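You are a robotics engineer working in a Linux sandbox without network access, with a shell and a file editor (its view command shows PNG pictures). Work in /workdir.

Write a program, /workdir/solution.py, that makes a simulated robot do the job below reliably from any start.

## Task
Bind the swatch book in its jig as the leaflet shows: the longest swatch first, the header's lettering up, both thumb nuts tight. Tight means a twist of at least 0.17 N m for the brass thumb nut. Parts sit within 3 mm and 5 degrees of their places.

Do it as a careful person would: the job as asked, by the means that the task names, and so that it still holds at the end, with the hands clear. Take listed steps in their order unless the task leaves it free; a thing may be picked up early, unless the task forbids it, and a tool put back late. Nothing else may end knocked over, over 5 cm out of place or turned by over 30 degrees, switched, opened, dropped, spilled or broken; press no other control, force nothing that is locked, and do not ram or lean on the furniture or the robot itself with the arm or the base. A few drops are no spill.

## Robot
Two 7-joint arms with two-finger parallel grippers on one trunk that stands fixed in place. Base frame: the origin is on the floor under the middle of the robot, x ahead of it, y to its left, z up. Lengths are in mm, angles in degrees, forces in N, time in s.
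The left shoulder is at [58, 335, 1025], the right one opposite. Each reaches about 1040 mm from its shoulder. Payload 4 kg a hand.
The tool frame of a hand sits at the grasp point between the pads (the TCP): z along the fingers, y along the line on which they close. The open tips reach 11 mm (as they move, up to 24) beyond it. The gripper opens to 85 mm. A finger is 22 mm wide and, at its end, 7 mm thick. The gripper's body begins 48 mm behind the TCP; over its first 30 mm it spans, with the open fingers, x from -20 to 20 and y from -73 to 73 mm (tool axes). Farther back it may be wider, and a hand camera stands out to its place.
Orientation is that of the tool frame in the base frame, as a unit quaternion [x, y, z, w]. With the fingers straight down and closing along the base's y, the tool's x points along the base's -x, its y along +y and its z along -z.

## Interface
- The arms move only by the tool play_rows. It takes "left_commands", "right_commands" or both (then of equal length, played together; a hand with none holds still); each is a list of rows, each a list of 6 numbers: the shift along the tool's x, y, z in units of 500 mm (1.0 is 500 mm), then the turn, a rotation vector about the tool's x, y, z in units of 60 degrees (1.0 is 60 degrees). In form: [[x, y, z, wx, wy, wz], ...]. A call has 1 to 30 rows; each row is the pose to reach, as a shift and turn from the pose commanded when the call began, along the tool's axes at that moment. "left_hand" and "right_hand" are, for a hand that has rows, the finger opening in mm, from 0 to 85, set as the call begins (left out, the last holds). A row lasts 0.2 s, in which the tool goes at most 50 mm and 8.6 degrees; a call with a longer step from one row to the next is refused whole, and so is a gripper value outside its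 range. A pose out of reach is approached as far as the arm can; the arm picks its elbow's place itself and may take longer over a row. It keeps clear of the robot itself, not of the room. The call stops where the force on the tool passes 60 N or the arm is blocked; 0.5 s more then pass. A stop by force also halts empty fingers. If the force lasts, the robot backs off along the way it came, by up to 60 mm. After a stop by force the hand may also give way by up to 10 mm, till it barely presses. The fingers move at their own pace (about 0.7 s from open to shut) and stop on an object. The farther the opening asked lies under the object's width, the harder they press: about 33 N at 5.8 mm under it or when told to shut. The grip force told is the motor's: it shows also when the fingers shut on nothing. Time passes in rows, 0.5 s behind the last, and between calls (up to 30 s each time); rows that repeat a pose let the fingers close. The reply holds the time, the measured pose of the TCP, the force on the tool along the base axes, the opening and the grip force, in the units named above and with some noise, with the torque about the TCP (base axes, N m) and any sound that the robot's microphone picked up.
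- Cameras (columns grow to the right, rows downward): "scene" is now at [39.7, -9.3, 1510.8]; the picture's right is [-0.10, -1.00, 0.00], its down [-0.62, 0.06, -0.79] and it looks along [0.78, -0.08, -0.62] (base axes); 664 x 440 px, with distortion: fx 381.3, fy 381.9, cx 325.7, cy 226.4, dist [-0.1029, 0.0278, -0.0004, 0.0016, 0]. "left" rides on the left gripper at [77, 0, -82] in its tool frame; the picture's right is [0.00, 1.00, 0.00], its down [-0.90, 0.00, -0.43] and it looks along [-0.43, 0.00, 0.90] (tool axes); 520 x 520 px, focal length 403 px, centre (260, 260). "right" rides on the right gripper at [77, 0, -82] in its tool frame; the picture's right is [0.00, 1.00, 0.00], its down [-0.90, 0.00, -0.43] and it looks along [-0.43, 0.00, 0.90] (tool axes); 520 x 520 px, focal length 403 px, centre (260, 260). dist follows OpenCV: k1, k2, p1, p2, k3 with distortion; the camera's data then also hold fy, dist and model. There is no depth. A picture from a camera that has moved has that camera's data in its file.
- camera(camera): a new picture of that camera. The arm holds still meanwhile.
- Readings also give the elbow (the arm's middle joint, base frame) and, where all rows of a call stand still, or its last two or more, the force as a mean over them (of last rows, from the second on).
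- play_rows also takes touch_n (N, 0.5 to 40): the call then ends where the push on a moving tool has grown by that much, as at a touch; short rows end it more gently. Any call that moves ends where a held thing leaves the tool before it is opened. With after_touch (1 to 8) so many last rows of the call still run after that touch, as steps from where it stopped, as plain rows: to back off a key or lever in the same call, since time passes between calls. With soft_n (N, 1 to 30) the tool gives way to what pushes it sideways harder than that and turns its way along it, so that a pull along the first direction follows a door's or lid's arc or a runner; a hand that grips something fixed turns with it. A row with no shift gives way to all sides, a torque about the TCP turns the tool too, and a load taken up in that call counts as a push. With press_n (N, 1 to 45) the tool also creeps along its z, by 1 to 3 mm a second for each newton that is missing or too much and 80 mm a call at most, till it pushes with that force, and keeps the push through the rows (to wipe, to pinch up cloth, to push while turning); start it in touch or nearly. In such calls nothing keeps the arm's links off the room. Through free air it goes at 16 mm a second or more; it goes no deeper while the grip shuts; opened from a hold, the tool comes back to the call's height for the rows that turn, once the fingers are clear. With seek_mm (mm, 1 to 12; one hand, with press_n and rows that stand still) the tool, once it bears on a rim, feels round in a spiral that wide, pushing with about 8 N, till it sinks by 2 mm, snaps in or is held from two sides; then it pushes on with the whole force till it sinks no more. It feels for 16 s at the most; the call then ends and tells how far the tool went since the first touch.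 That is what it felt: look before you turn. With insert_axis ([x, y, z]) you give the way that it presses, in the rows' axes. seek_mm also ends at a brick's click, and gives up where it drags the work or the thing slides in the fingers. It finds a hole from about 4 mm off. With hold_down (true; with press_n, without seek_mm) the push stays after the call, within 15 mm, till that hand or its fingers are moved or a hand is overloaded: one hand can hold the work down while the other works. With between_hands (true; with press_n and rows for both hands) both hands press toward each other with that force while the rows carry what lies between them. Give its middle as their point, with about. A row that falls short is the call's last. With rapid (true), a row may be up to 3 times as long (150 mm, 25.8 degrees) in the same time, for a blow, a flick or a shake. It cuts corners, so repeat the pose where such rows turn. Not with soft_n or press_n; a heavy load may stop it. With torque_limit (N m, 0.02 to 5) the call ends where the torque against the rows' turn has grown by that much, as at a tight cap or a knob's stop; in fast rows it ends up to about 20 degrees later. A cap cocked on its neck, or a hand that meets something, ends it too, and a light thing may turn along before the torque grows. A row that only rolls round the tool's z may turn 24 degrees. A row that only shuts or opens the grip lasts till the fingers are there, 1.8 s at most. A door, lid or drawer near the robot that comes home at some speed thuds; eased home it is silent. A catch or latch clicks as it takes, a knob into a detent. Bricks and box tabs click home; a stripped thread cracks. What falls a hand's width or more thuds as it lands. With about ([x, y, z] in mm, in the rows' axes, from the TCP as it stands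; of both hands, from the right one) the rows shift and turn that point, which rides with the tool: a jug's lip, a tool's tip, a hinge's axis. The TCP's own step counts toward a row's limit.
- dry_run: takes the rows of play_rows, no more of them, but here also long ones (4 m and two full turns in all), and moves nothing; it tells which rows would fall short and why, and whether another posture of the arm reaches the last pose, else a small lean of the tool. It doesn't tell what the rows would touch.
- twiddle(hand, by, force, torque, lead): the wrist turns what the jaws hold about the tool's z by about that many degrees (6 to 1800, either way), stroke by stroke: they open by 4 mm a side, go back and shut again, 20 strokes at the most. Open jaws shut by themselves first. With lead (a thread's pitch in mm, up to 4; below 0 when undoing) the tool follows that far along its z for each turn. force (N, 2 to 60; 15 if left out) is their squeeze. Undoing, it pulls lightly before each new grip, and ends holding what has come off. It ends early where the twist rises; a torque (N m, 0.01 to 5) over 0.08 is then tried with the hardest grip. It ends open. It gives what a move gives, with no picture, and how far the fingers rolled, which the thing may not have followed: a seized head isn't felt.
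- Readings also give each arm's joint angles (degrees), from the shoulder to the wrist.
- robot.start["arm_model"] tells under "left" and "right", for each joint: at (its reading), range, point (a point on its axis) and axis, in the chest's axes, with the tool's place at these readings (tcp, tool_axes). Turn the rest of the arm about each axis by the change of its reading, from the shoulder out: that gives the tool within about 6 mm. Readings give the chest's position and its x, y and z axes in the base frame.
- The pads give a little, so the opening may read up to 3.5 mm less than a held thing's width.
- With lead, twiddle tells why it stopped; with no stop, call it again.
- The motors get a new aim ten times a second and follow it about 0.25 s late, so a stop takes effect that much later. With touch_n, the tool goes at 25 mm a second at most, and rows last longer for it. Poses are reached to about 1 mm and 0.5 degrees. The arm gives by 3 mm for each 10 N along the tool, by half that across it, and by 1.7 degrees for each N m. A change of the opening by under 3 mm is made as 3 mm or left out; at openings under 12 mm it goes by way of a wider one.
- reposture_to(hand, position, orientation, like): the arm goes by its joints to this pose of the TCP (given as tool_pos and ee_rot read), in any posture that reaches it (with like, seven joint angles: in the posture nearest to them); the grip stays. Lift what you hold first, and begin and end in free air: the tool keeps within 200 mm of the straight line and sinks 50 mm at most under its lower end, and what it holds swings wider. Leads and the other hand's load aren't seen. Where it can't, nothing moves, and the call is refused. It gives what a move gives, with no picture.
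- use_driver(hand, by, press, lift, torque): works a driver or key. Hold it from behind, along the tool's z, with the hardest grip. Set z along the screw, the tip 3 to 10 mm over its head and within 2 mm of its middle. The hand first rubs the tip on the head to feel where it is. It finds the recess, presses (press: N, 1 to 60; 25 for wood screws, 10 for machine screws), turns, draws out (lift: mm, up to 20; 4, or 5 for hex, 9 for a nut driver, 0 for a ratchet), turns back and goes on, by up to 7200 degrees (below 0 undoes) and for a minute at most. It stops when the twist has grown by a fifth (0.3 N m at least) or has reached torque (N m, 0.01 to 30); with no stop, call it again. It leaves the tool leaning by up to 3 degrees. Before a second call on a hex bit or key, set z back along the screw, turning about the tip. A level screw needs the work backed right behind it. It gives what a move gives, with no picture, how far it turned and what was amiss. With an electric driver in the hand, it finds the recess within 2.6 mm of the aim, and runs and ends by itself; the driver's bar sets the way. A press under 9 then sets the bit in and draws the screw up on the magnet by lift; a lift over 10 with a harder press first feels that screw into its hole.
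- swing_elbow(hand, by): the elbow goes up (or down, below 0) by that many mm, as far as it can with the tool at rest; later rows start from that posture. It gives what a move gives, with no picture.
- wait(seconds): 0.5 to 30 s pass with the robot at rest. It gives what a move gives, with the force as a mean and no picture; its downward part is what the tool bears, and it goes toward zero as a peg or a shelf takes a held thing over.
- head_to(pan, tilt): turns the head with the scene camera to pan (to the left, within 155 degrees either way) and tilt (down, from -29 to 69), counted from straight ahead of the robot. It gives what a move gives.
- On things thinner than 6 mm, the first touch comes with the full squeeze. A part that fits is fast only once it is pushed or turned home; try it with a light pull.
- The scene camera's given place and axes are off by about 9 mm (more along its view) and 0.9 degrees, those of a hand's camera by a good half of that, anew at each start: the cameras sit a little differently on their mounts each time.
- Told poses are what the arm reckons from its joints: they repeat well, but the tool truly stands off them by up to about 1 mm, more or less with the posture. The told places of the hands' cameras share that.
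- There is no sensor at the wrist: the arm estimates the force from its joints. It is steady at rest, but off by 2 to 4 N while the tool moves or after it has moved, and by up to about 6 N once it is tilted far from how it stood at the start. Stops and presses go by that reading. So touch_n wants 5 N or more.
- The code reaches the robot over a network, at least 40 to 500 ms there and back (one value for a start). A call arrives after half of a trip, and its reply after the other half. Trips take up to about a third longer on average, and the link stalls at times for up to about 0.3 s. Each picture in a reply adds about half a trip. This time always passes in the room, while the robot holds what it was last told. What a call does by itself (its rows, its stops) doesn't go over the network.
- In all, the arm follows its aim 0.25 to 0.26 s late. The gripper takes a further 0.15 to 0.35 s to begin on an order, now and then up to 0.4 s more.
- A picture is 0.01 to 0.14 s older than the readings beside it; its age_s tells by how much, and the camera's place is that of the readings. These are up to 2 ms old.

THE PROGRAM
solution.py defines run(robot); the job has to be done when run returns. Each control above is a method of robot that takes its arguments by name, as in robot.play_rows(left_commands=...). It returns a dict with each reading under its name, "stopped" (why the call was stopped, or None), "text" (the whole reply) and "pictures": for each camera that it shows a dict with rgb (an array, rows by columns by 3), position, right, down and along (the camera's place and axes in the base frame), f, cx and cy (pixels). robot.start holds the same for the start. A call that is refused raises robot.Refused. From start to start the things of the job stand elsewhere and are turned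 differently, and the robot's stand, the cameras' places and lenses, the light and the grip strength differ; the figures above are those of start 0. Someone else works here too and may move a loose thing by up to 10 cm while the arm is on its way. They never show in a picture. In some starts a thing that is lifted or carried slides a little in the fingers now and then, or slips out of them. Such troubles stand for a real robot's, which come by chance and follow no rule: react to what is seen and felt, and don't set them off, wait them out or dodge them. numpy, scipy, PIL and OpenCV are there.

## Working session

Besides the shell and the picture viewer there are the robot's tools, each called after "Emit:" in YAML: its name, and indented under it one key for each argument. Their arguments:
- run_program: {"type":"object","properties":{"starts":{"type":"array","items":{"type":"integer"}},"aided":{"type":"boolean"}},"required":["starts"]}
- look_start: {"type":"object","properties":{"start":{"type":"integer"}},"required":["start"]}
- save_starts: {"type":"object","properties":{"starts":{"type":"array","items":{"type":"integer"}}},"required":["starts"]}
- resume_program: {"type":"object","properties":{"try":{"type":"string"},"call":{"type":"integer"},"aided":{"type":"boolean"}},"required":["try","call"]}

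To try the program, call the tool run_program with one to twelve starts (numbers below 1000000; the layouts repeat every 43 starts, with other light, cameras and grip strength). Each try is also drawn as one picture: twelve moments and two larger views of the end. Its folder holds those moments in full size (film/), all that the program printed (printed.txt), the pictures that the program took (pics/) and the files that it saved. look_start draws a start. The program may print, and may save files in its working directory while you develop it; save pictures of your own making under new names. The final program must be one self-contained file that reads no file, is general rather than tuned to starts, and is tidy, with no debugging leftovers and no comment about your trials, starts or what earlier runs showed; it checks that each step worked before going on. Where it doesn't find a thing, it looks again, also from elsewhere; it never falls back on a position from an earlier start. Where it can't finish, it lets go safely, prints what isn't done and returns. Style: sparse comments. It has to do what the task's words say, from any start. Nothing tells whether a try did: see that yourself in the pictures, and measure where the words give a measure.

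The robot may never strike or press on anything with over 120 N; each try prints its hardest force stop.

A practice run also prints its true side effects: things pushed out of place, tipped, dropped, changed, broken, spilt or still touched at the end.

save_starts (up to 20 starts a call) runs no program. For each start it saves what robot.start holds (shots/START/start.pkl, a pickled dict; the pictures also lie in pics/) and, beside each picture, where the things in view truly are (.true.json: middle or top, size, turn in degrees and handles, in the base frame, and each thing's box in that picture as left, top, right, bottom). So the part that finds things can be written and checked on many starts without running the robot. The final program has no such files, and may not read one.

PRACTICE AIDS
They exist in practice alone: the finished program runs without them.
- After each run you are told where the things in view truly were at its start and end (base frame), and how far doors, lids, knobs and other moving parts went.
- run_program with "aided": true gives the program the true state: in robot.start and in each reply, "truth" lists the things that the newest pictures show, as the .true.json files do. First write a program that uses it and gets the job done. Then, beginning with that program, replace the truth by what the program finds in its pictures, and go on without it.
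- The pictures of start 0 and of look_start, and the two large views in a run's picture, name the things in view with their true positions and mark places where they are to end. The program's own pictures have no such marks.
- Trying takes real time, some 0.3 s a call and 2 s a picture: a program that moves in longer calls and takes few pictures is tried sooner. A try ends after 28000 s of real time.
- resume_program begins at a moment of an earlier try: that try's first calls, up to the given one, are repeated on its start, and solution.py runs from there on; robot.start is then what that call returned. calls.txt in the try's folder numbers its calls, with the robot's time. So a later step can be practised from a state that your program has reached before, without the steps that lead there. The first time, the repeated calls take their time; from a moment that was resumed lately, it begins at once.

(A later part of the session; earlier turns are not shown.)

View /tmp/m.png

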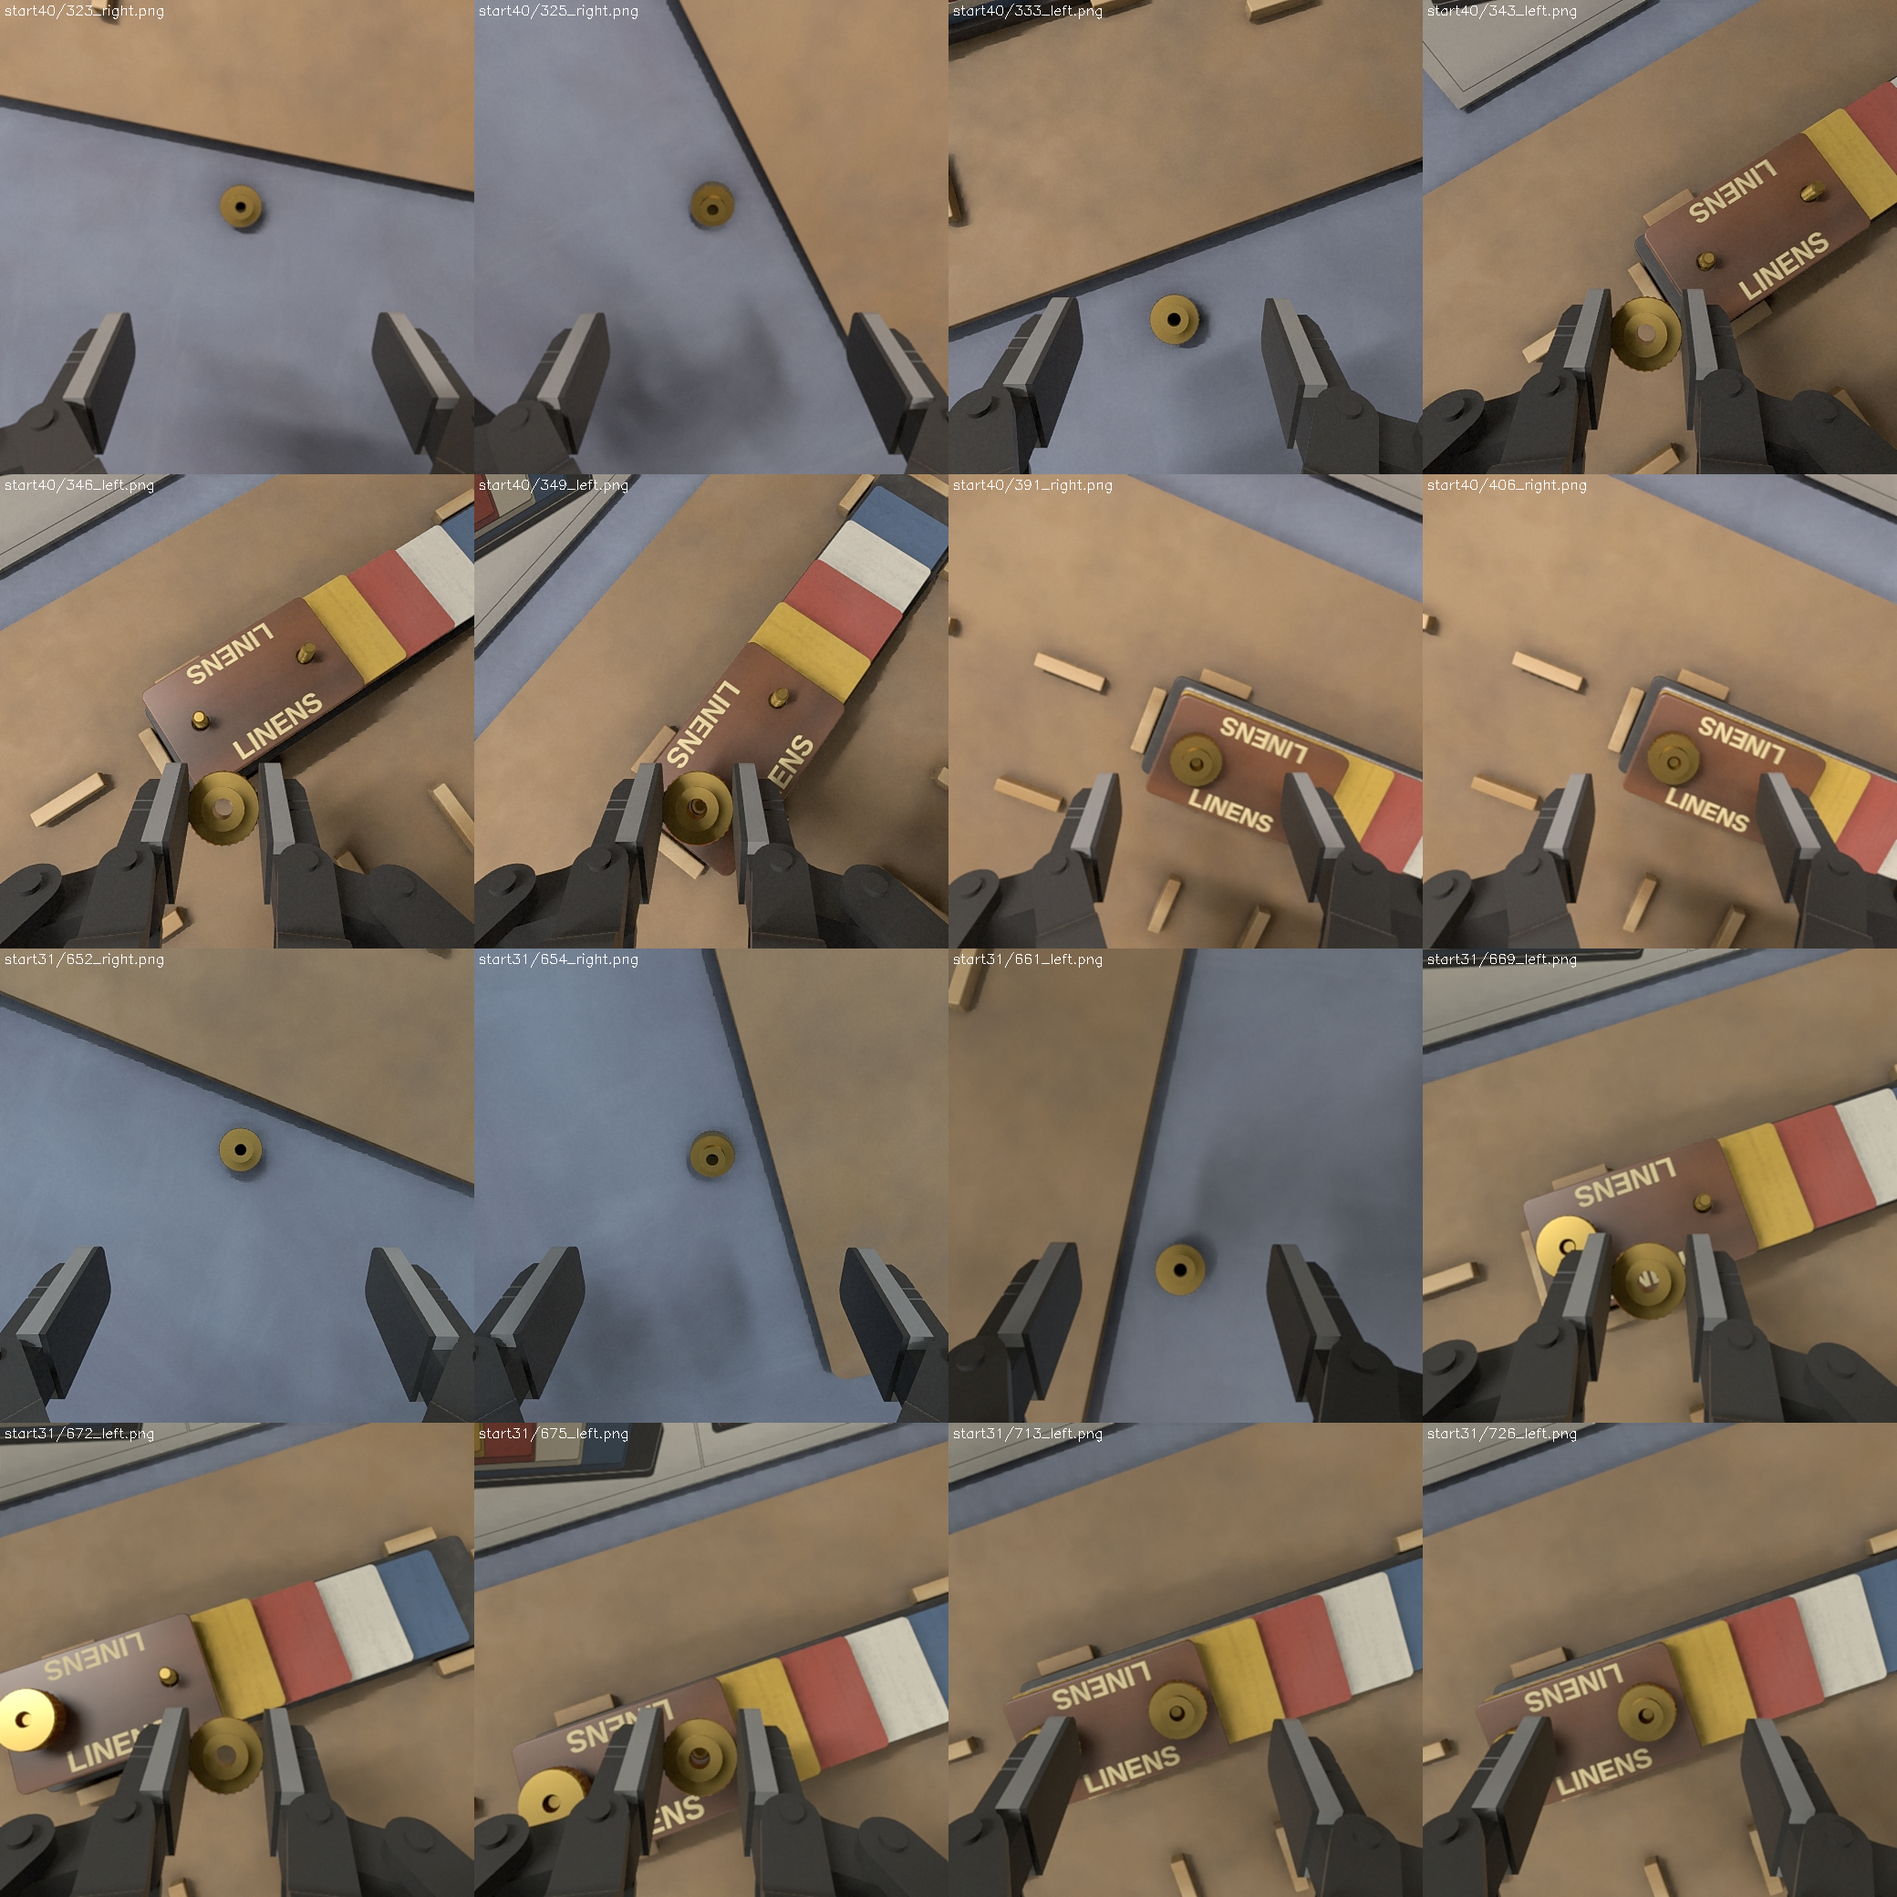

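```bash
cd /workdir; wc -l src/*.py; cat src/g_nuts.py
```

```text
   72 src/a_geom.py
  289 src/b_vision.py
  210 src/c_find.py
  279 src/d_arm.py
   97 src/d_wrench.py
  236 src/e_job.py
  179 src/f_plates.py
  265 src/g_nuts.py
   36 src/h_run.py
 1663 total
    # ------------------------------------------------------------ thumb nuts

    def inspect_nut(self, known):
        """Looks at a nut from two sides and gives its pose, or None if there is none."""
        place = known[:3, 3]
        self.nuts = [n for n in self.nuts if n is not known]
        views = self.look(place, 185)
        if not views:
            return None
        arm = views[0].arm
        place = min([p for p in self.brass_in(views[0]) if gap(p, place) < 20] or [place], key=lambda p: gap(p, place))
        views += self.look(place, 185, arm, heading=arm.azimuth(place) - 50 * arm.sign, pitch=0)
        T, score = find_nut(views, [arm.ground] * len(views), place)
        note('nut', T is not None and (T[:3, 3], tilt(T)), score, v=views[-1], draw=[(T, nut_edges)])  #D
        if score < 0.35 or any(gap(T[:3, 3], self.post_top(i)) < 10 for i in self.capped):
            return None
        self.nuts.append(frame(T[:3, 3]) if tilt(T) < 9 else T)
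        return self.nuts[-1]

    def next_nut(self, near):
        """The pose of a loose nut; looks over the bench, and again more widely, if none is known."""
        for round_ in range(3):
            if round_ or self.stale:
                self.survey(wide=round_ == 2)
            for known in sorted(self.nuts, key=lambda n: gap(n[:3, 3], near)):
                T = self.inspect_nut(known)
                if T is not None:
                    return T
        raise Trouble('no nut is to be seen')

    def nut_grips(self, T):
        """Grips across the disc, as (cost, arm, tool pose, opening)."""
        boxes = self.obstacles(T)
        way = bearing(T[:3, 2])
        headings = range(-180, 180, 10) if tilt(T) < 9 or tilt(T) > 171 else (way, way + 180)
        grips = []
        for opening, depths, backs in ((NUT_OPENING, (8.5, 7, 5.5, 4), [0]), (31, (7, 4, 1.5, -1), (0, 3, 6))):
            for heading, pitch in itertools.product(headings, range(-25, 61, 5)):
                arms = [arm for arm in self.arms if arm.reaches(pinch(T[:3, 3], heading, pitch, NUT_SIZE, 4))]
                for depth, back in itertools.product(depths, backs) if arms else ():
                    tool = pinch(T[:3, 3], heading, pitch, NUT_SIZE, depth, back)
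                    room = self.room(raised(tool, -1.5), opening, NUT_SIZE, boxes) if depth - back / 2 >= -1 else 0
                    if room > 0.5:
                        cost = 6 / room + 2 * (opening < NUT_OPENING) + max(7 - depth, 0) + back / 2
                        cost += (max(-pitch, 0) / 10) ** 2
                        for arm in arms:
                            effort = (wrap(heading - arm.azimuth(T[:3, 3])) / 100) ** 2 + arm.strain(tool)
                            grips.append((cost + effort, arm, tool, opening))
                        break
            if sum(cost < 3 for cost, *_ in grips) > 60:
                break
        return grips

    def nut_goal(self, arm, hold, place, leans):
        """The tool's pose that holds the nut at this place, as upright as leans allow, and what tilt is left."""
        axis = hold[:3, 2]
        wanted = np.degrees(np.arctan2(axis[0], -axis[2]))
        pitch = np.clip(wanted, *leans)
        for turn in (0, -20, 20, -40, 40, -60, 60, -90, 90, -120, 120):
            R = attitude(arm.azimuth(place) + turn, pitch)
            tool = frame(place - R @ hold[:3, 3], R)
            if arm.reaches(tool) and arm.bend(tool) > LEAST_BEND:
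                return tool, abs(wanted - pitch)
        return None, 180

    def take_nut(self, T, arm, tool, opening):
        """Takes the nut after a last look, and gives its pose in the tool frame."""
        self.use(arm).travel(raised(tool, 60), 60)
        v = arm.picture()
        now = snap([v], nut_edges, T, grid(span(5, 0.7), span(5, 0.7), [0]))
        now = fit([(v, nut_edges)], now, [2, 2, 0.7, 0.01, 0.01, 0.01], (5, 3, 2))
        note('nut hover', now[:3, 3] - T[:3, 3], nut_score([v], [arm.ground], now), v=v, draw=[(now, nut_edges)])  #D
        if nut_score([v], [arm.ground], now) < 0.25:
            raise Trouble('it is no longer where it was')
        self.take(arm, now @ inv(T) @ tool, opening, NUT_SIZE)
        self.nuts = [n for n in self.nuts if n is not T]
        return inv(tool) @ T

    def nut_in_hand(self, arm, hold, swings=(0, -10, 10, -20, 20, -30, 30)):
        """The nut's pose in the tool frame; it can only slide along the pads and swing between them."""
        arm.rest()
        v = arm.picture()
        axis = unit(hold[:3, 2] * [1, 0, 1])
        hold = frame(hold[:3, 3] * [1, 0, 1], np.array([np.cross([0, 1, 0], axis), [0, 1, 0], axis]).T)
        tries = []
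        for swing in swings:
            T = arm.tool @ hold @ nudge([0, 0, 0, 0, swing, 0])
            T = snap([v], nut_edges, T, grid(span(7, 0.7), [0], span(6, 1.5)) @ T[:3, :3].T)
            T = fit([(v, nut_edges)], T, [2, 0.2, 2, 0.2, 4 if len(swings) > 1 else 0.01, 0.01], (6, 4, 3, 2, 1.5))
            tries.append((support([v], nut_edges, T) - abs(swing) / 300, T))
            if tries[0][0] > 0.82:
                break
        quality, T = max(tries, key=lambda t: t[0])
        note('nut hand', vec(inv(arm.tool @ hold) @ T), quality, v=v, draw=[(T, nut_edges)])  #D
        if quality < 0.4:
            raise Trouble('the nut is not made out in the fingers')
        return inv(arm.tool) @ T, v

    def post_top(self, i):
        return apply(self.book, HOLES[i] + POST_HEIGHT * UP)

    def stand_up(self, T, grips):
        """Turns the nut toward upright and sets it down on a bare place of the bench."""
        spots = [apply(S, 13 * UP) for S in self.free_spots((25, 25))]
        for spot in sorted(spots, key=lambda p: gap(p, T[:3, 3]) + abs(p[1]))[:12:3]:
            plans = []
            for cost, arm, tool, opening in grips:
                goal, left = self.nut_goal(arm, inv(tool) @ T, spot, (-25, 60))
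                if left < 22 or tilt(T) > 135 and abs(left - 90) < 15:
                    plans.append((cost + min(left, abs(left - 90)) / 5, arm, opening, tool, goal))
            plan = self.first_feasible(plans, lambda plan: plan[3:])
            if plan:
                arm, opening, tool, goal = plan
                note('stand up', arm.side, arm.state_of(tool), arm.state_of(goal), opening)  #D
                hold = self.take_nut(T, arm, tool, opening)
                low = min(np.vstack([apply(goal, hand_points(NUT_SIZE))] + nut_hulls(goal @ hold))[:, 2])
                self.set_down(arm, raised(goal, self.ground_under(spot) + 1.0 - low), NUT_OPENING)
                self.nuts.append(frame(spot))
                return
        raise Trouble('the nut cannot be taken where it lies')

    def fetch_nut(self, i):
        """Takes a nut so that the camera looks down its bore; gives the arm and the nut's pose in the tool frame."""
        for _ in range(5):
            T = self.next_nut(self.post_top(i))
            for k in range(2):
                if gap(T[:3, 3], self.post_top(k)) < 4 and T[2, 3] < self.post_top(k)[2] + 6:
                    self.capped.append(k)
                    raise Trouble('a nut has fallen onto a post')
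            grips, plans = self.nut_grips(T), []
            for cost, arm, tool, opening in grips:
                goal, left = self.nut_goal(arm, inv(tool) @ T, self.post_top(i) + 4 * UP, (20, 50))
                if left < 1 and cost < 9:
                    plans.append((cost + ((angles(goal[:3, :3], 0)[1] - 35) / 8) ** 2, arm, opening, tool, goal))
            plan = self.first_feasible(plans, lambda plan: plan[3:])
            if plan:
                arm, opening, tool, goal = plan
                note('nut plan', arm.side, arm.state_of(tool), arm.state_of(goal), opening)  #D
                return arm, self.take_nut(T, arm, tool, opening)
            self.stand_up(T, grips)
        raise Trouble('no nut could be taken')

    def feel_onto_post(self, arm, tool):
        """From this pose, with the nut's bore about on the post's tip: True once the nut has slid on."""
        def lower(T):
            arm.move(T, 1.0, free=False)
            arm.rest()
            return arm.tool[2, 3]

        # Set down off centre first, where it cannot enter, the nut tells at what height it bears on the tip.
        aside = frame(2.7 * tool[:3, 1]) @ tool
        arm.place_exactly(raised(aside, 3.5))
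        bearing_z = lower(raised(aside, -3))
        while bearing_z - arm.state[2] < 1.5:
            if arm.state[2] < tool[2, 3] - 8:
                return False
            bearing_z = lower(raised(arm.aim, -2))
        tool = raised(tool, bearing_z - tool[2, 3])
        arm.move(frame(2.7 * tool[:3, 1]) @ raised(tool, 2.5), 2.0)
        arm.place_exactly(raised(tool, 2))
        note('nut over', arm.tool[:3, 3] - tool[:3, 3], arm.state[3:])  #D
        for radius in (0, 0.9, 1.4, 1.9, 2.4):
            if radius:
                ring = [frame(radius * toward(a)) @ raised(tool, -2.5) for a in range(0, 361, 30)]
                arm.play([arm.state_of(T) for T in ring], free=False)
            sunk = bearing_z - lower(raised(tool, -2.5))
            note('feel', radius, sunk)  #D
            if sunk > 1.3:
                break
        sunk = bearing_z - lower(raised(tool, -5))
        note('nut down', sunk, arm.read('contact_force'))  #D
        return sunk > 2

    def start_nut(self, i):
        """Sets a nut on this post."""
        def tool_for(z, shift=(0, 0, 0)):
            tool, left = self.nut_goal(arm, hold, self.post_top(i) + (z + 9) * UP, (5, 58))
            if left > 3:
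                raise Trouble('the nut has turned in the fingers')
            return frame(shift) @ tool

        arm, hold = self.fetch_nut(i)
        for attempt in range(5):
            views = []
            for side in (-40, 40):
                back = -toward(angles(tool_for(0)[:3, :3], 0)[0] + side / (1 + attempt % 2)) * 38
                if attempt or views:
                    arm.move(tool_for(12, back), 15.0, 4.0)
                else:
                    arm.travel(tool_for(12, back))
                hold, v = self.nut_in_hand(arm, hold)
                views.append(v.without(nut_hulls(arm.tool @ hold), 4))
            tip = find_tip(views, self.post_top(i), 5 + 2 * attempt)
            if tip is None:
                continue
            note('post', tip - self.post_top(i), tip)  #D
            self.book = frame(tip - self.post_top(i)) @ self.book
            arm.move(tool_for(7), 15.0, 4.0)
            slid = inv(hold) @ self.nut_in_hand(arm, hold, [0])[0]
            if gap(slid[:3, 3], (0, 0)) > 0.6:
                continue
            if self.feel_onto_post(arm, tool_for(0)):
                self.let_go(arm, NUT_OPENING, 30)
                self.capped.append(i)
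                return
            arm.move(tool_for(12), 4.0)
        raise Trouble('the nut did not go onto the post')

    def wrench_for(self, i):
        """The arm and lean for the longest strokes round this post."""
        seat = self.on_post(i, 9)[:3, 3]
        choices = [Wrench(arm, seat, pitch, half)
                   for arm, pitch, half in itertools.product(self.arms, (15, 20, 25, 30, 35), (30, 40, 50, 60, 70))]
        choices = [wrench for wrench in choices if wrench.in_reach()]
        if not choices:
            raise Trouble('the post is out of reach')
        return min(choices, key=lambda w: w.pitch + 3 * max(w.pitch - 25, 0) - w.half + gap(w.arm.shoulder, seat) / 20)

    def nut_on_post(self, i):
        """The middle of the nut on this post, as seen from above."""
        arm = self.wrenches[i].arm
        arm.rest()
        v = arm.picture()
        for within in (4, 14):
            shifts = grid(span(within, within / 9), span(within, within / 9), span(6, 1.5))
            T = snap([v], nut_edges, frame(self.wrenches[i].centre), shifts)
            T = fit([(v, nut_edges)], T, [2, 2, 3, 0.01, 0.01, 0.01], (5, 3, 2, 1.5))
            note('nut on post', apply(inv(self.book), T[:3, 3]) - HOLES[i], support([v], nut_edges, T), nut_score([v], [arm.ground], T), v=v, draw=[(T, nut_edges)])  #D
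            if support([v], nut_edges, T) > 0.6 and nut_score([v], [arm.ground], T) > 0.25:
                return T[:3, 3]
        if not self.wrenches[i].twists:
            self.capped.remove(i)
        raise Trouble('the nut is not seen on its post')

    def settle_book(self, i):
        """The strokes drag the book about in its jig; this slides it back, and checks that book and nut lie low."""
        wrench, home = self.wrenches[i], apply(self.origin, HOLES[i])
        seen, too_high = self.nut_on_post(i), wrench.seat[2] + 3.5
        if 1 < gap(seen, home) < 4 or seen[2] > too_high:
            note('slide', (home - seen)[:2])  #D
            wrench.slide(seen, home)
            seen = self.nut_on_post(i)
        if seen[2] > too_high:
            raise Trouble('the nut stands too high')

    def tighten(self, i):
        """Runs the nut down and turns on till the pads slip on it; after a trouble, in shorter strokes."""
        if i not in self.capped:
            self.wrenches.pop(i, None)
            self.start_nut(i)
        if i in self.wrenches:
            self.wrenches[i].half = max(self.wrenches[i].half - 20, 30)
        else:
            self.wrenches[i] = self.wrench_for(i)
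        wrench = self.wrenches[i]
        note('strokes', wrench.arm.side, wrench.pitch, wrench.half)  #D
        self.use(wrench.arm).travel(wrench.pose(0, 30), 60)
        wrench.seat[:2] = self.nut_on_post(i)[:2]
        wrench.descend()
        wrench.turn_home()
        wrench.tighten()
        wrench.turn_home()
        wrench.rise()
        self.settle_book(i)
```

```bash
cd /workdir; cat src/b_vision.py
```

```text
def grid(*axes):
    return np.array(list(itertools.product(*axes)), float)


def span(half, step):
    return np.arange(-half, half + 1e-6, step)


# ---------------------------------------------------------------- models: edge samples, as rows of point and tangent

def segment(a, b, pitch=3.0):
    a, b = np.array(a, float), np.array(b, float)
    n = max(2, int(np.linalg.norm(b - a) / pitch))
    P = a + (b - a) * ((np.arange(n) + 0.5) / n)[:, None]
    return np.hstack([P, np.tile(unit(b - a), (n, 1))])


def outward(E):
    return np.cross(E[:, 3:], UP)


def facing(E, eye):
    return np.sum((eye - E[:, :3]) * outward(E), 1)


def circle(centre, r, n):
    a = np.arange(n) * 2 * np.pi / n
    out = np.stack([np.cos(a), np.sin(a), 0 * a], 1)
    return np.hstack([centre + r * out, np.cross(UP, out)])


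def flanks(centre, r, z0, z1, eye, pitch):
    """The two outlines of an upright cylinder."""
    d = (eye - centre) * [1, 1, 0]
    if np.linalg.norm(d) < 2 * r + 5:
        return np.zeros((0, 6))
    side = r * unit(np.cross(UP, d))
    return np.vstack([segment(centre + s * side + z0 * UP, centre + s * side + z1 * UP, pitch) for s in (1, -1)])


class Plate:
    """A plate's frame lies on its top face midway between the holes, x toward the bound end."""

    def __init__(self, name, length, width, thick, head, bevel=0.0):
        self.name, self.length, self.width, self.thick = name, length, width, thick
        self.head, self.tail = head, head - length
        h, t, w, r, z = head, self.tail, width / 2, 5, -bevel
        pitch = max(2.0, length / 100)
        self.sides = [segment([h, r - w, z], [h, w - r, z], pitch),
                      segment([h - r, w, z], [t + r, w, z], 1.5 * pitch),
                      segment([t, w - r, z], [t, r - w, z], pitch),
                      segment([t + r, -w, z], [h - r, -w, z], 1.5 * pitch)]
        self.rim = np.vstack(self.sides)

    def outline(self, eye):
        """The top face's edges, without those that a side face shows next to."""
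        return self.rim[facing(self.rim, eye) < 0.05 * eye[2]]

    def marks(self, eye):
        """The eyelets."""
        E = np.vstack([circle(c, 3.5, 32) for c in HOLES])
        return np.vstack([E[facing(E, eye) > 0]] + [circle(c, 5.7, 32) for c in HOLES])

    def edges(self, eye):
        return np.vstack([self.outline(eye), self.marks(eye)])

    def rough(self, eye):
        """The edges that are not mistaken from a few mm off."""
        return self.edges(eye)

    def hull(self, T):
        return apply(T, grid((self.head, self.tail), (-self.width / 2, self.width / 2), (0, -self.thick)))

    def box(self, T, below=0.0):
        depth = self.thick + below
        return T @ frame([self.head - self.length / 2, 0, -depth / 2]), np.array([self.length, self.width, depth]) / 2

    def risers(self, T):
        """The two bars of the jig under a plate in its own place."""
        middle, apart = self.head - self.length / 2, min(40, self.length / 2 - 14.5)
        return [(T @ frame([middle + s * apart, 0, -self.thick - 4]), np.array([4, 20, 4])) for s in (-1, 1)]


class Header(Plate):
    def marks(self, eye):
        """The straight strokes of the lettering."""
        upright = (-21.9, -20.0, -14.3, -12.45, -10.9, -3.55, -2.05, 6.2, 13.55)
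        across = (-21.5, -16, -24.7), (-1.5, 4, -24.7), (-1.5, 4, -16.1)
        E = np.vstack([segment([x, -23, 0], [x, -17, 0], 1.0) for x in upright]
                      + [segment([a, y, 0], [b, y, 0], 1.0) for a, b, y in across])
        return np.vstack([E, E * [-1, -1, 1, -1, -1, 1]])

    def rough(self, eye):
        return self.outline(eye)


HOLES = np.array([[28.5, 0, 0], [-28.5, 0, 0]])
SWATCHES = [Plate(f'{n} mm swatch', n, 54, 6, 45.5) for n in (225, 190, 155, 120)]
HEADER = Header('header', 91, 54, 9, 45.5, bevel=0.45)
PLATES = SWATCHES + [HEADER]
BACK = Plate('back', 256, 62, 8, 50.5, bevel=0.4)
BOARD = Plate('jig', 680, 300, 12, 340)
POST_HEIGHT = 44.0
STOPS = [(x, y, (16, 5)) for x in (-100, 100) for y in (-36.5, 36.5)] + [(x, 0, (5, 21)) for x in (-133, 133)]


def hole_edges(eye):
    return np.vstack([circle(c, 3.5, 32) for c in HOLES])


def post_edges(eye, base, posts=HOLES):
    """The posts, from a height over the back upward."""
    E = []
    for c in posts:
        shoulder = circle(c + (POST_HEIGHT - 1) * UP, 3, 16)
        E += [circle(c + POST_HEIGHT * UP, 2, 12), shoulder[facing(shoulder, eye) < 0.5 * eye[2]],
              flanks(c, 3, max(base + 1, POST_HEIGHT - 20), POST_HEIGHT - 1, eye, 1.0)]
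    return np.vstack(E)


def nut_edges(eye):
    """A nut's frame lies in the middle of its knurled disc; the collar points down."""
    rings = [(12.05, 5, 48), (12.25, -4.6, 32), (3.3, 5, 24), (3.3, -9, 32), (6.8, -8.8, 24)]
    E = np.vstack([circle(z * UP, r, n) for r, z, n in rings]
                  + [flanks(0 * UP, 12.5, -4, 4, eye, 1.2), flanks(0 * UP, 7, -8.5, -5.5, eye, 1.0)])
    Q = E[:, None, :3] + unit(eye - E[:, :3])[:, None] * np.arange(1, 26, 1.5)[:, None]
    r, z = np.hypot(Q[..., 0], Q[..., 1]), Q[..., 2]
    return E[~np.any((r > 3.32) & ((r < 11.8) & (abs(z) < 4.8) | (r < 6.5) & (z < 0) & (z > -8.6)), 1)]


def tip_reach(width):
    """How far the finger tips stand beyond the TCP."""
    return np.sqrt(57.5 ** 2 - (width / 2 - 5.5) ** 2) - 33


def finger_edges(width):
    z, E = tip_reach(width), []
    for s in (1, -1):
        y = s * width * 0.502
        E += [segment([x, y + s * out, z - 35.5], [x, y + s * out, z - 6], 1.5)
              for x, out in ((11, 6.6), (11, 1.45), (-11, 0))]
        E += [segment([-6, y, z], [6, y, z], 1.0), segment([11, y + 2 * s, z - 37.6], [11, y + 6 * s, z - 37.6], 1.0)]
    return np.vstack(E)


def finger_hulls(width):
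    z, y = tip_reach(width), width / 2
    pad = np.vstack([grid((-11, 11), (y, y + 7), (z, z - 38)), grid((-8, 8), (y + 13,), (z - 10, z - 38))])
    links = np.vstack([grid((-14, 14), (y + 1, y + 22), (z - 36,)), grid((-20, 20), (10, 73), (-30, -48))])
    return [hull * [1, s, 1] for hull in (pad, links) for s in (1, -1)]


# ---------------------------------------------------------------- pictures

class View:
    def __init__(self, pic):
        self.rgb = pic['rgb'].astype(np.float32)
        self.tone = cv2.GaussianBlur((self.rgb / 100) ** 1.6, (0, 0), 0.7)
        self.log = np.log(cv2.GaussianBlur(self.rgb, (0, 0), 1.0) + 8)
        self.cam = frame(pic['position'], np.array([pic['right'], pic['down'], pic['along']]).T)
        self.f = np.array([pic['f'], pic.get('fy', pic['f'])])
        self.c = np.array([pic['cx'], pic['cy']]) - 0.5
        self.dist = pic.get('dist')
        self.free = np.zeros(self.rgb.shape[:2], np.uint8)
        self.free[4:-4, 4:-4] = 1

    def project(self, P):
        Q = (P - self.cam[:3, 3]) @ self.cam[:3, :3]
        q = Q[..., :2] / np.maximum(Q[..., 2:], 1e-3)
        if self.dist is not None:
            r2 = np.minimum(np.sum(q * q, -1, keepdims=True), 2)
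            q = q * (1 + self.dist[0] * r2 + self.dist[1] * r2 * r2)
        return np.clip(q * self.f + self.c, -1e4, 1e4)

    def on_plane(self, uv, z):
        q = (np.asarray(uv, float) - self.c) / self.f
        ray = np.concatenate([q, np.ones_like(q[..., :1])], -1) @ self.cam[:3, :3].T
        return self.cam[:3, 3] + ray * (z - self.cam[2, 3]) / ray[..., 2:]

    def eye(self, T):
        return apply(inv(T), self.cam[:3, 3])

    def sample(self, img, uv):
        flat = uv.reshape(len(uv), -1, 2).astype(np.float32)
        return cv2.remap(img, flat, None, cv2.INTER_LINEAR).reshape(uv.shape[:-1] + img.shape[2:])

    def colour(self, P):
        return self.sample(self.log, self.project(P))

    def sees(self, P):
        return self.sample(self.free, self.project(P)) > 0 if len(P) else np.zeros(0, bool)

    def stencil(self, hulls, margin=0):
        mask = np.zeros_like(self.free)
        for P in hulls:
            ring = cv2.convexHull(np.round(self.project(P)).astype(np.int32))
            cv2.fillConvexPoly(mask, ring, 1)
            if margin:
                cv2.polylines(mask, [ring], True, 1, 2 * margin)
        return mask > 0

    def without(self, hulls, margin=3):
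        """This view, blind to what these bodies hide."""
        v = copy.copy(self)
        v.free = self.free * ~self.stencil(hulls, margin)
        return v

    def normals(self, T, E):
        uv = self.project(apply(T, E[:, :3]))
        t = unit(self.project(apply(T, E[:, :3] + 0.1 * E[:, 3:])) - uv)
        return uv, t, t[:, ::-1] * [1, -1]

    def seek(self, T, E, reach):
        """For each edge sample: its place and normal in the picture, and the offset and strength of the edge there."""
        uv, t, n = self.normals(T, E)
        s = np.arange(-reach - 1, reach + 1.1, 0.5)
        line = uv[:, None] + s[:, None] * n[:, None]
        tone = sum(self.sample(self.tone, line + k * t[:, None]) for k in (-1, 0, 1)) / 3
        g = np.linalg.norm(tone[:, 2:] - tone[:, :-2], axis=2)
        peak = (g[:, 1:-1] >= g[:, :-2]) & (g[:, 1:-1] >= g[:, 2:])
        strength = peak * g[:, 1:-1] / (1.6 * tone[:, 2:-2].mean(2) + 0.3)
        s = s[2:-2]
        k = np.argmax(np.sqrt(strength) * np.exp(-0.5 * (s / reach) ** 2), 1)
        i = np.arange(len(k))
        a, b, c = g[i, k], g[i, k + 1], g[i, k + 2]
        return uv, n, s[k] + 0.25 * np.clip((c - a) / np.maximum(2 * b - a - c, 1e-6), -1, 1), strength[i, k]

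    def match(self, T, E, shifts, blur=1.0):
        """How well the edges meet the picture's, for each of many shifts of the model."""
        if not len(E):
            return np.zeros(len(shifts))
        n = 1.5 * blur * self.normals(T, E)[2]
        log = cv2.GaussianBlur(self.log, (0, 0), blur)
        uv = self.project(apply(T, E[:, :3]) + shifts[:, None])
        step = np.linalg.norm(self.sample(log, uv + n) - self.sample(log, uv - n), axis=2)
        return np.sum(step / (step + 0.3) * self.sample(self.free, uv), 1)


def support(views, edges, T, within=1.2):
    """The share of a model's edges in view that the pictures bear out."""
    hits = []
    for v in views:
        E = edges(v.eye(T))
        E = E[v.sees(apply(T, E[:, :3]))]
        if len(E):
            _, _, off, strength = v.seek(T, E, within + 1)
            hits += list((abs(off) < within) & (strength > 0.035))
    return float(np.mean(hits)) if len(hits) >= 10 else 0.0


def snap(views, edges, T, shifts, blur=1.0):
    score = sum(v.match(T, edges(v.eye(T)), shifts, blur) for v in views)
    return frame(shifts[np.argmax(score)]) @ T


def fit(terms, T, sigma, reaches=(8, 4, 2.5, 2)):
    """Moves the pose T, by about sigma (mm, degrees), till the edges of each (view, edges) lie on the picture's."""
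    sigma = np.array(sigma, float)
    x = np.zeros(6)
    for reach in reaches:
        now, found = T @ nudge(x), []
        for v, edges in terms:
            E = edges(v.eye(now))
            E = E[v.sees(apply(now, E[:, :3]))]
            if len(E):
                uv, n, off, strength = v.seek(now, E, reach)
                found.append((v, E[:, :3], n, np.sum(uv * n, 1) + off, np.clip(strength / 0.1, 0, 1) ** 2))
        if not found:
            break

        def misfit(x):
            now = T @ nudge(x)
            return np.concatenate([np.sum(v.project(apply(now, P)) * n, 1) - d for v, P, n, d, _ in found])

        weight = np.concatenate([f[-1] for f in found])
        r = misfit(x)
        J = np.stack([(misfit(x + 0.01 * e) - r) / 0.01 for e in np.eye(6)], 1)
        step = np.zeros(6)
        for width in (1.0, 0.6, 0.4, 0.3, 0.25, 0.25):
            w = weight / (1 + ((r + J @ step) / (width * reach)) ** 2) ** 2
            step = -np.linalg.solve(J.T * w @ J + np.diag(sigma ** -2.0), J.T * w @ r + x / sigma ** 2)
        x = x + step
    return T @ nudge(x)


def each(views, edges):
    return [(v, edges) for v in views]
```

```bash
cd /workdir; cat src/c_find.py
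```

```text
# ---------------------------------------------------------------- finding things

def find_camera(shots, told):
    """The camera's true pose in the tool frame, from pictures of the fingers; shots are (view, opening)."""
    terms = []
    for v, width in shots:
        v.cam = np.eye(4)
        terms.append((v, lambda eye, E=finger_edges(width): E))
    T = inv(told)
    shifts = grid(span(20, 2), span(20, 2), span(28, 2))
    score = sum(v.match(T, edges(None)[::3], shifts, 2.5) for v, edges in terms)
    tries = [fit(terms, frame(s) @ T, [5, 5, 5, 0.7, 0.7, 0.7], (8, 6, 4, 3, 2, 2))
             for s in shifts[np.argsort(-score)[:4]]]
    quality = [np.mean([support([v], edges, T, 0.9) for v, edges in terms]) for T in tries]
    return inv(tries[np.argmax(quality)]) if max(quality) > 0.8 else None


def find_patch(views, plate, T, shifts, turns, band, warmer=1):
    """The pose of a rectangle that is warmer in colour than what lies round it, or cooler, and its contrast."""
    E = plate.rim[::5]
    best = (0.0, T)
    for turn in turns:
        now = T @ level((0, 0, 0), turn)
        inner, outer = (apply(now, E[:, :3] + s * band * outward(E)) + shifts[:, None] for s in (-1, 1))
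        total, count = 0, 0.2 * len(E)
        for v in views:
            step = warmer * (v.colour(inner) - v.colour(outer))
            seen = v.sees(inner) & v.sees(outer)
            total = total + np.sum(np.clip(step[..., 0] - step[..., 2], -0.1, 0.4) / 0.4 * seen, 1)
            count = count + seen.sum(1)
        score = total / count
        if score.max() > best[0]:
            best = (score.max(), frame(shifts[score > score.max() - 0.01].mean(0)) @ now)
    return best[1], best[0]


def find_board(views, T):
    T, _ = find_patch(views, BOARD, T, grid(span(48, 8), span(48, 8), span(60, 15)), span(6, 3), 8)
    T, _ = find_patch(views, BOARD, T, grid(span(9, 3), span(9, 3), span(12, 4)), span(1.5, 1.5), 3)
    T = fit(each(views, BOARD.outline), T, [5, 5, 8, 0.01, 0.01, 2], (10, 6, 4, 2.5, 2))
    return T if support(views, BOARD.outline, T, 3) > 0.5 else None


def find_back(views, board):
    """The back lies lengthwise in the jig; the posts tell which is its bound end."""
    T = board @ frame([BACK.length / 2 - BACK.head, 0, BACK.thick])
    T, score = find_patch(views, BACK, T, grid(span(72, 3), span(72, 3), [0]), [0], 4, -1)
    T = fit(each(views, BACK.outline), T, [3, 3, 1, 0.01, 0.01, 2], (8, 5, 3, 2))
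    ends = [T, T @ level([BACK.head + BACK.tail, 0, 0], 180)]
    shifts = grid(span(2, 1), span(2, 1), [0])
    T = max(ends, key=lambda T: sum(v.match(T, post_edges(v.eye(T), 0), shifts).max() for v in views))
    note('back', score, support(views, BACK.outline, T, 2.0))  #D
    return T if score > 0.4 and support(views, BACK.outline, T, 2.0) > 0.5 else None


def dark_spots(v, z):
    """Pixels that look like a hole in something about z high."""
    r = 3.5 * v.f[0] / np.linalg.norm(v.on_plane(v.c, z) - v.cam[:3, 3])
    grey = v.log.mean(2)
    core = cv2.GaussianBlur(grey, (0, 0), 0.45 * r)
    ring = cv2.GaussianBlur(grey, (0, 0), 0.35 * r)
    shifts = [np.c_[np.eye(2), 2.1 * r * toward(a)[:2]] for a in range(0, 360, 30)]
    around = [cv2.warpAffine(ring, M, grey.shape[::-1], borderMode=cv2.BORDER_REPLICATE) for M in shifts]
    depth = (np.sort(around, 0)[1] - core) * v.free
    rows, cols = np.nonzero((depth > 0.2) & (depth >= cv2.dilate(depth, np.ones((2 * int(2 * r) + 1,) * 2))))
    return np.stack([cols, rows], 1)[np.argsort(-depth[rows, cols])[:25]].astype(float)


def contrast(views, T, E):
    """The step in colour across a straight piece of outline, in the view that shows it best."""
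    best = 0.0
    for v in views:
        inner, outer = (apply(T, E[:, :3] + s * outward(E)) for s in (-2.0, 3.0))
        seen = v.sees(inner) & v.sees(outer)
        if seen.sum() >= 0.3 * len(E):
            best = max(best, np.linalg.norm(np.median((v.colour(inner) - v.colour(outer))[seen], 0)))
    return best


def plate_score(views, plate, T):
    """High only where both ends, and both sides up to the tail, show."""
    head, left, tail, right = plate.sides
    pieces = head, tail, left[-12:], right[:12], left[:12], right[-12:]
    return min(contrast(views, T, E) for E in pieces)


def fit_plate(views, plate, T, sigma, reach=8):
    T = fit(each(views, plate.rough), T, sigma, [r for r in (12, 8, 5, 3, 2) if r <= reach])
    return fit(each(views, plate.edges), T, sigma, (2, 1.5))


def refit_plate(views, plate, T):
    """The pose of a plate that is roughly known: lying level, unless a tilt fits clearly better."""
    free = fit_plate(views, plate, T, [3, 3, 3, 3, 3, 2])
    flat = fit_plate(views, plate, levelled(free), [2, 2, 3, 0.02, 0.02, 1], 5)
    return free if support(views, plate.edges, free) > support(views, plate.edges, flat) + 0.12 else flat


def locate_plate(v, plate, T):
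    """The pose of a plate that lies within a few mm of T."""
    T = snap([v], plate.edges, T, grid(span(6, 1), span(6, 1), span(4, 2)))
    tries = [refit_plate([v], plate, T), fit([(v, plate.edges)], T, [2, 2, 3, 0.02, 0.02, 2], (3, 2, 1.5))]
    return max(tries, key=lambda T: support([v], plate.edges, T))


def best_view(views, P):
    return max(views, key=lambda v: v.sees(P).mean() - gap(v.project(P.mean(0)), v.c) / 2000)


def find_plates(views, board, wanted):
    """Pairs of holes give the candidates; the outline tells which plate it is."""
    z = board[2, 3] + 12
    found = {}
    for v in views:
        for pair in itertools.combinations(dark_spots(v, z), 2):
            a, b = v.on_plane(pair, z)
            top = v.cam[2, 3] - (v.cam[2, 3] - z) * 57 / max(gap(a, b), 1)
            if not z - 32 < top < z + 60:
                continue
            a, b = v.on_plane(pair, top)
            T = fit([(v, hole_edges)], level((a + b) / 2, bearing(a - b)), [2, 2, 3, 0.1, 0.1, 2], (3, 2))
            for now in (T, T @ level((0, 0, 0), 180)):
                if min(contrast([v], now, E) for E in (HEADER.sides[1], HEADER.sides[3])) < 0.04:
                    break
                now = fit([(v, lambda eye: np.vstack([HEADER.sides[i] for i in (0, 1, 3)] + [hole_edges(eye)]))],
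                          now, [2, 2, 5, 0.1, 1, 2], (4, 3, 2))
                for plate in wanted:
                    pose = fit([(v, plate.rough)], now, [1, 1, 3, 2, 4, 1], (5, 3, 2))
                    quality = support([v], plate.rough, pose)
                    score = min(plate_score(views, plate, pose), 0.3) * quality
                    if quality > 0.55 and score > max(0.035, found.get(plate, (0,))[0]):
                        found[plate] = score, pose
    return {plate: refit_plate([best_view(views, apply(T, plate.rim[:, :3]))], plate, T)
            for plate, (_, T) in found.items()}


def find_tip(views, guess, within):
    """The top of a post seen from above, a small bright disc with a darker chamfer round it; or None."""
    ring = circle(0 * UP, 1, 24)[:, :3]
    rays = []
    for v in views:
        grey, best = cv2.GaussianBlur(np.log(v.rgb.mean(2) + 8), (0, 0), 0.6), guess
        for half, step in ((within, 0.25), (0.3, 0.05)):
            P = best + grid(span(half, step), span(half, step), [0])
            inner, outer = (v.sample(grey, v.project(P[:, None] + r * ring)) for r in (1.6, 2.4))
            score = ((inner - outer).mean(1) - (inner - outer).std(1)) * v.sees(P)
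            best = P[np.argmax(score)]
        note('tip', best, score.max(), v=v, draw=[(frame(best), lambda eye: circle(0 * UP, 2, 12))])  #D
        if score.max() > 0.1:
            rays.append((v, v.project(best)))
    if not rays:
        return None
    P = min(([v.on_plane(uv, guess[2] + dz) for v, uv in rays] for dz in span(3, 0.1)),
            key=lambda P: gap(P[0], P[-1]) + 0.05 * abs(P[0][2] - guess[2]))
    return np.mean(P, 0) if gap(P[0], P[-1]) < 0.6 else None


def brass_mask(v, ground):
    """Brass is yellower than the board, whose colour in this camera is ground; a glare is nearly white."""
    d = v.log - ground
    yellow = (d[..., 1] - d[..., 2] > 0.24) & (abs(d[..., 0] - d[..., 1]) < 0.25)
    glare = (v.rgb[..., :2].min(2) > 225) & (v.rgb[..., 0] >= v.rgb[..., 2])
    return ((yellow | glare) & (v.free > 0)).astype(np.uint8)


def find_brass(v, ground, z):
    """Places of nut-sized patches of brass."""
    scale = v.f[0] / np.linalg.norm(v.on_plane(v.c, z) - v.cam[:3, 3])
    disc = cv2.getStructuringElement(cv2.MORPH_ELLIPSE, (2 * int(2.5 * scale) + 1,) * 2)
    mask = cv2.morphologyEx(cv2.morphologyEx(brass_mask(v, ground), cv2.MORPH_CLOSE, disc), cv2.MORPH_OPEN, disc)
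    places = []
    for contour in cv2.findContours(mask, cv2.RETR_EXTERNAL, cv2.CHAIN_APPROX_NONE)[0]:
        P = v.on_plane(contour[:, 0], z)[:, :2].astype(np.float32)
        centre, size, _ = cv2.minAreaRect(P)
        if 16 < max(size) < 42 and 150 < cv2.contourArea(P) < 950:
            places.append(np.array([*centre, z]))
    return places


def nut_hulls(T):
    return [apply(T, np.vstack([circle(z * UP, r, 20)[:, :3] for z in ends]))
            for r, ends in ((12.4, (-4.8, 4.8)), (7, (-9, -5)))]


def nut_score(views, grounds, T):
    """How well a nut in this pose explains the brass and the edges in the pictures."""
    overlaps = []
    for v, ground in zip(views, grounds):
        hulls = nut_hulls(T)
        model, near = (v.stencil(hulls, m) & (v.free > 0) for m in (0, 12))
        bore = v.stencil([apply(T, circle(z * UP, 3.6, 12)[:, :3]) for z in (5, -9) if z * v.eye(T)[2] > z * z])
        brass = (brass_mask(v, ground) > 0) & near
        overlaps.append(np.sum(brass & model & ~bore) / max(np.sum((brass | model) & ~bore), 1))
    return np.mean(overlaps) * support(views, nut_edges, T)


def find_nut(views, grounds, place):
    """The pose of the nut near this place, however it lies, and its score."""
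    leans = [(0, 0), (180, 0)] + [(35, a) for a in range(0, 360, 60)] + [(90, a) for a in range(0, 360, 45)]
    best = (0.0, None)
    for lean, way in leans:
        T = frame(place, Rot.from_euler('ZY', [way, lean], degrees=True).as_matrix())
        T = snap(views, lambda eye: nut_edges(eye)[::2], T, grid(span(3, 1.5), span(3, 1.5), span(6, 3)), 2.0)
        T = fit(each(views, nut_edges), T, [5, 5, 5, 20, 20, 0.01], (8, 6, 4, 3, 2))
        score = nut_score(views, grounds, T)
        if score > best[0]:
            best = (score, T)
    return best[1], best[0]
```

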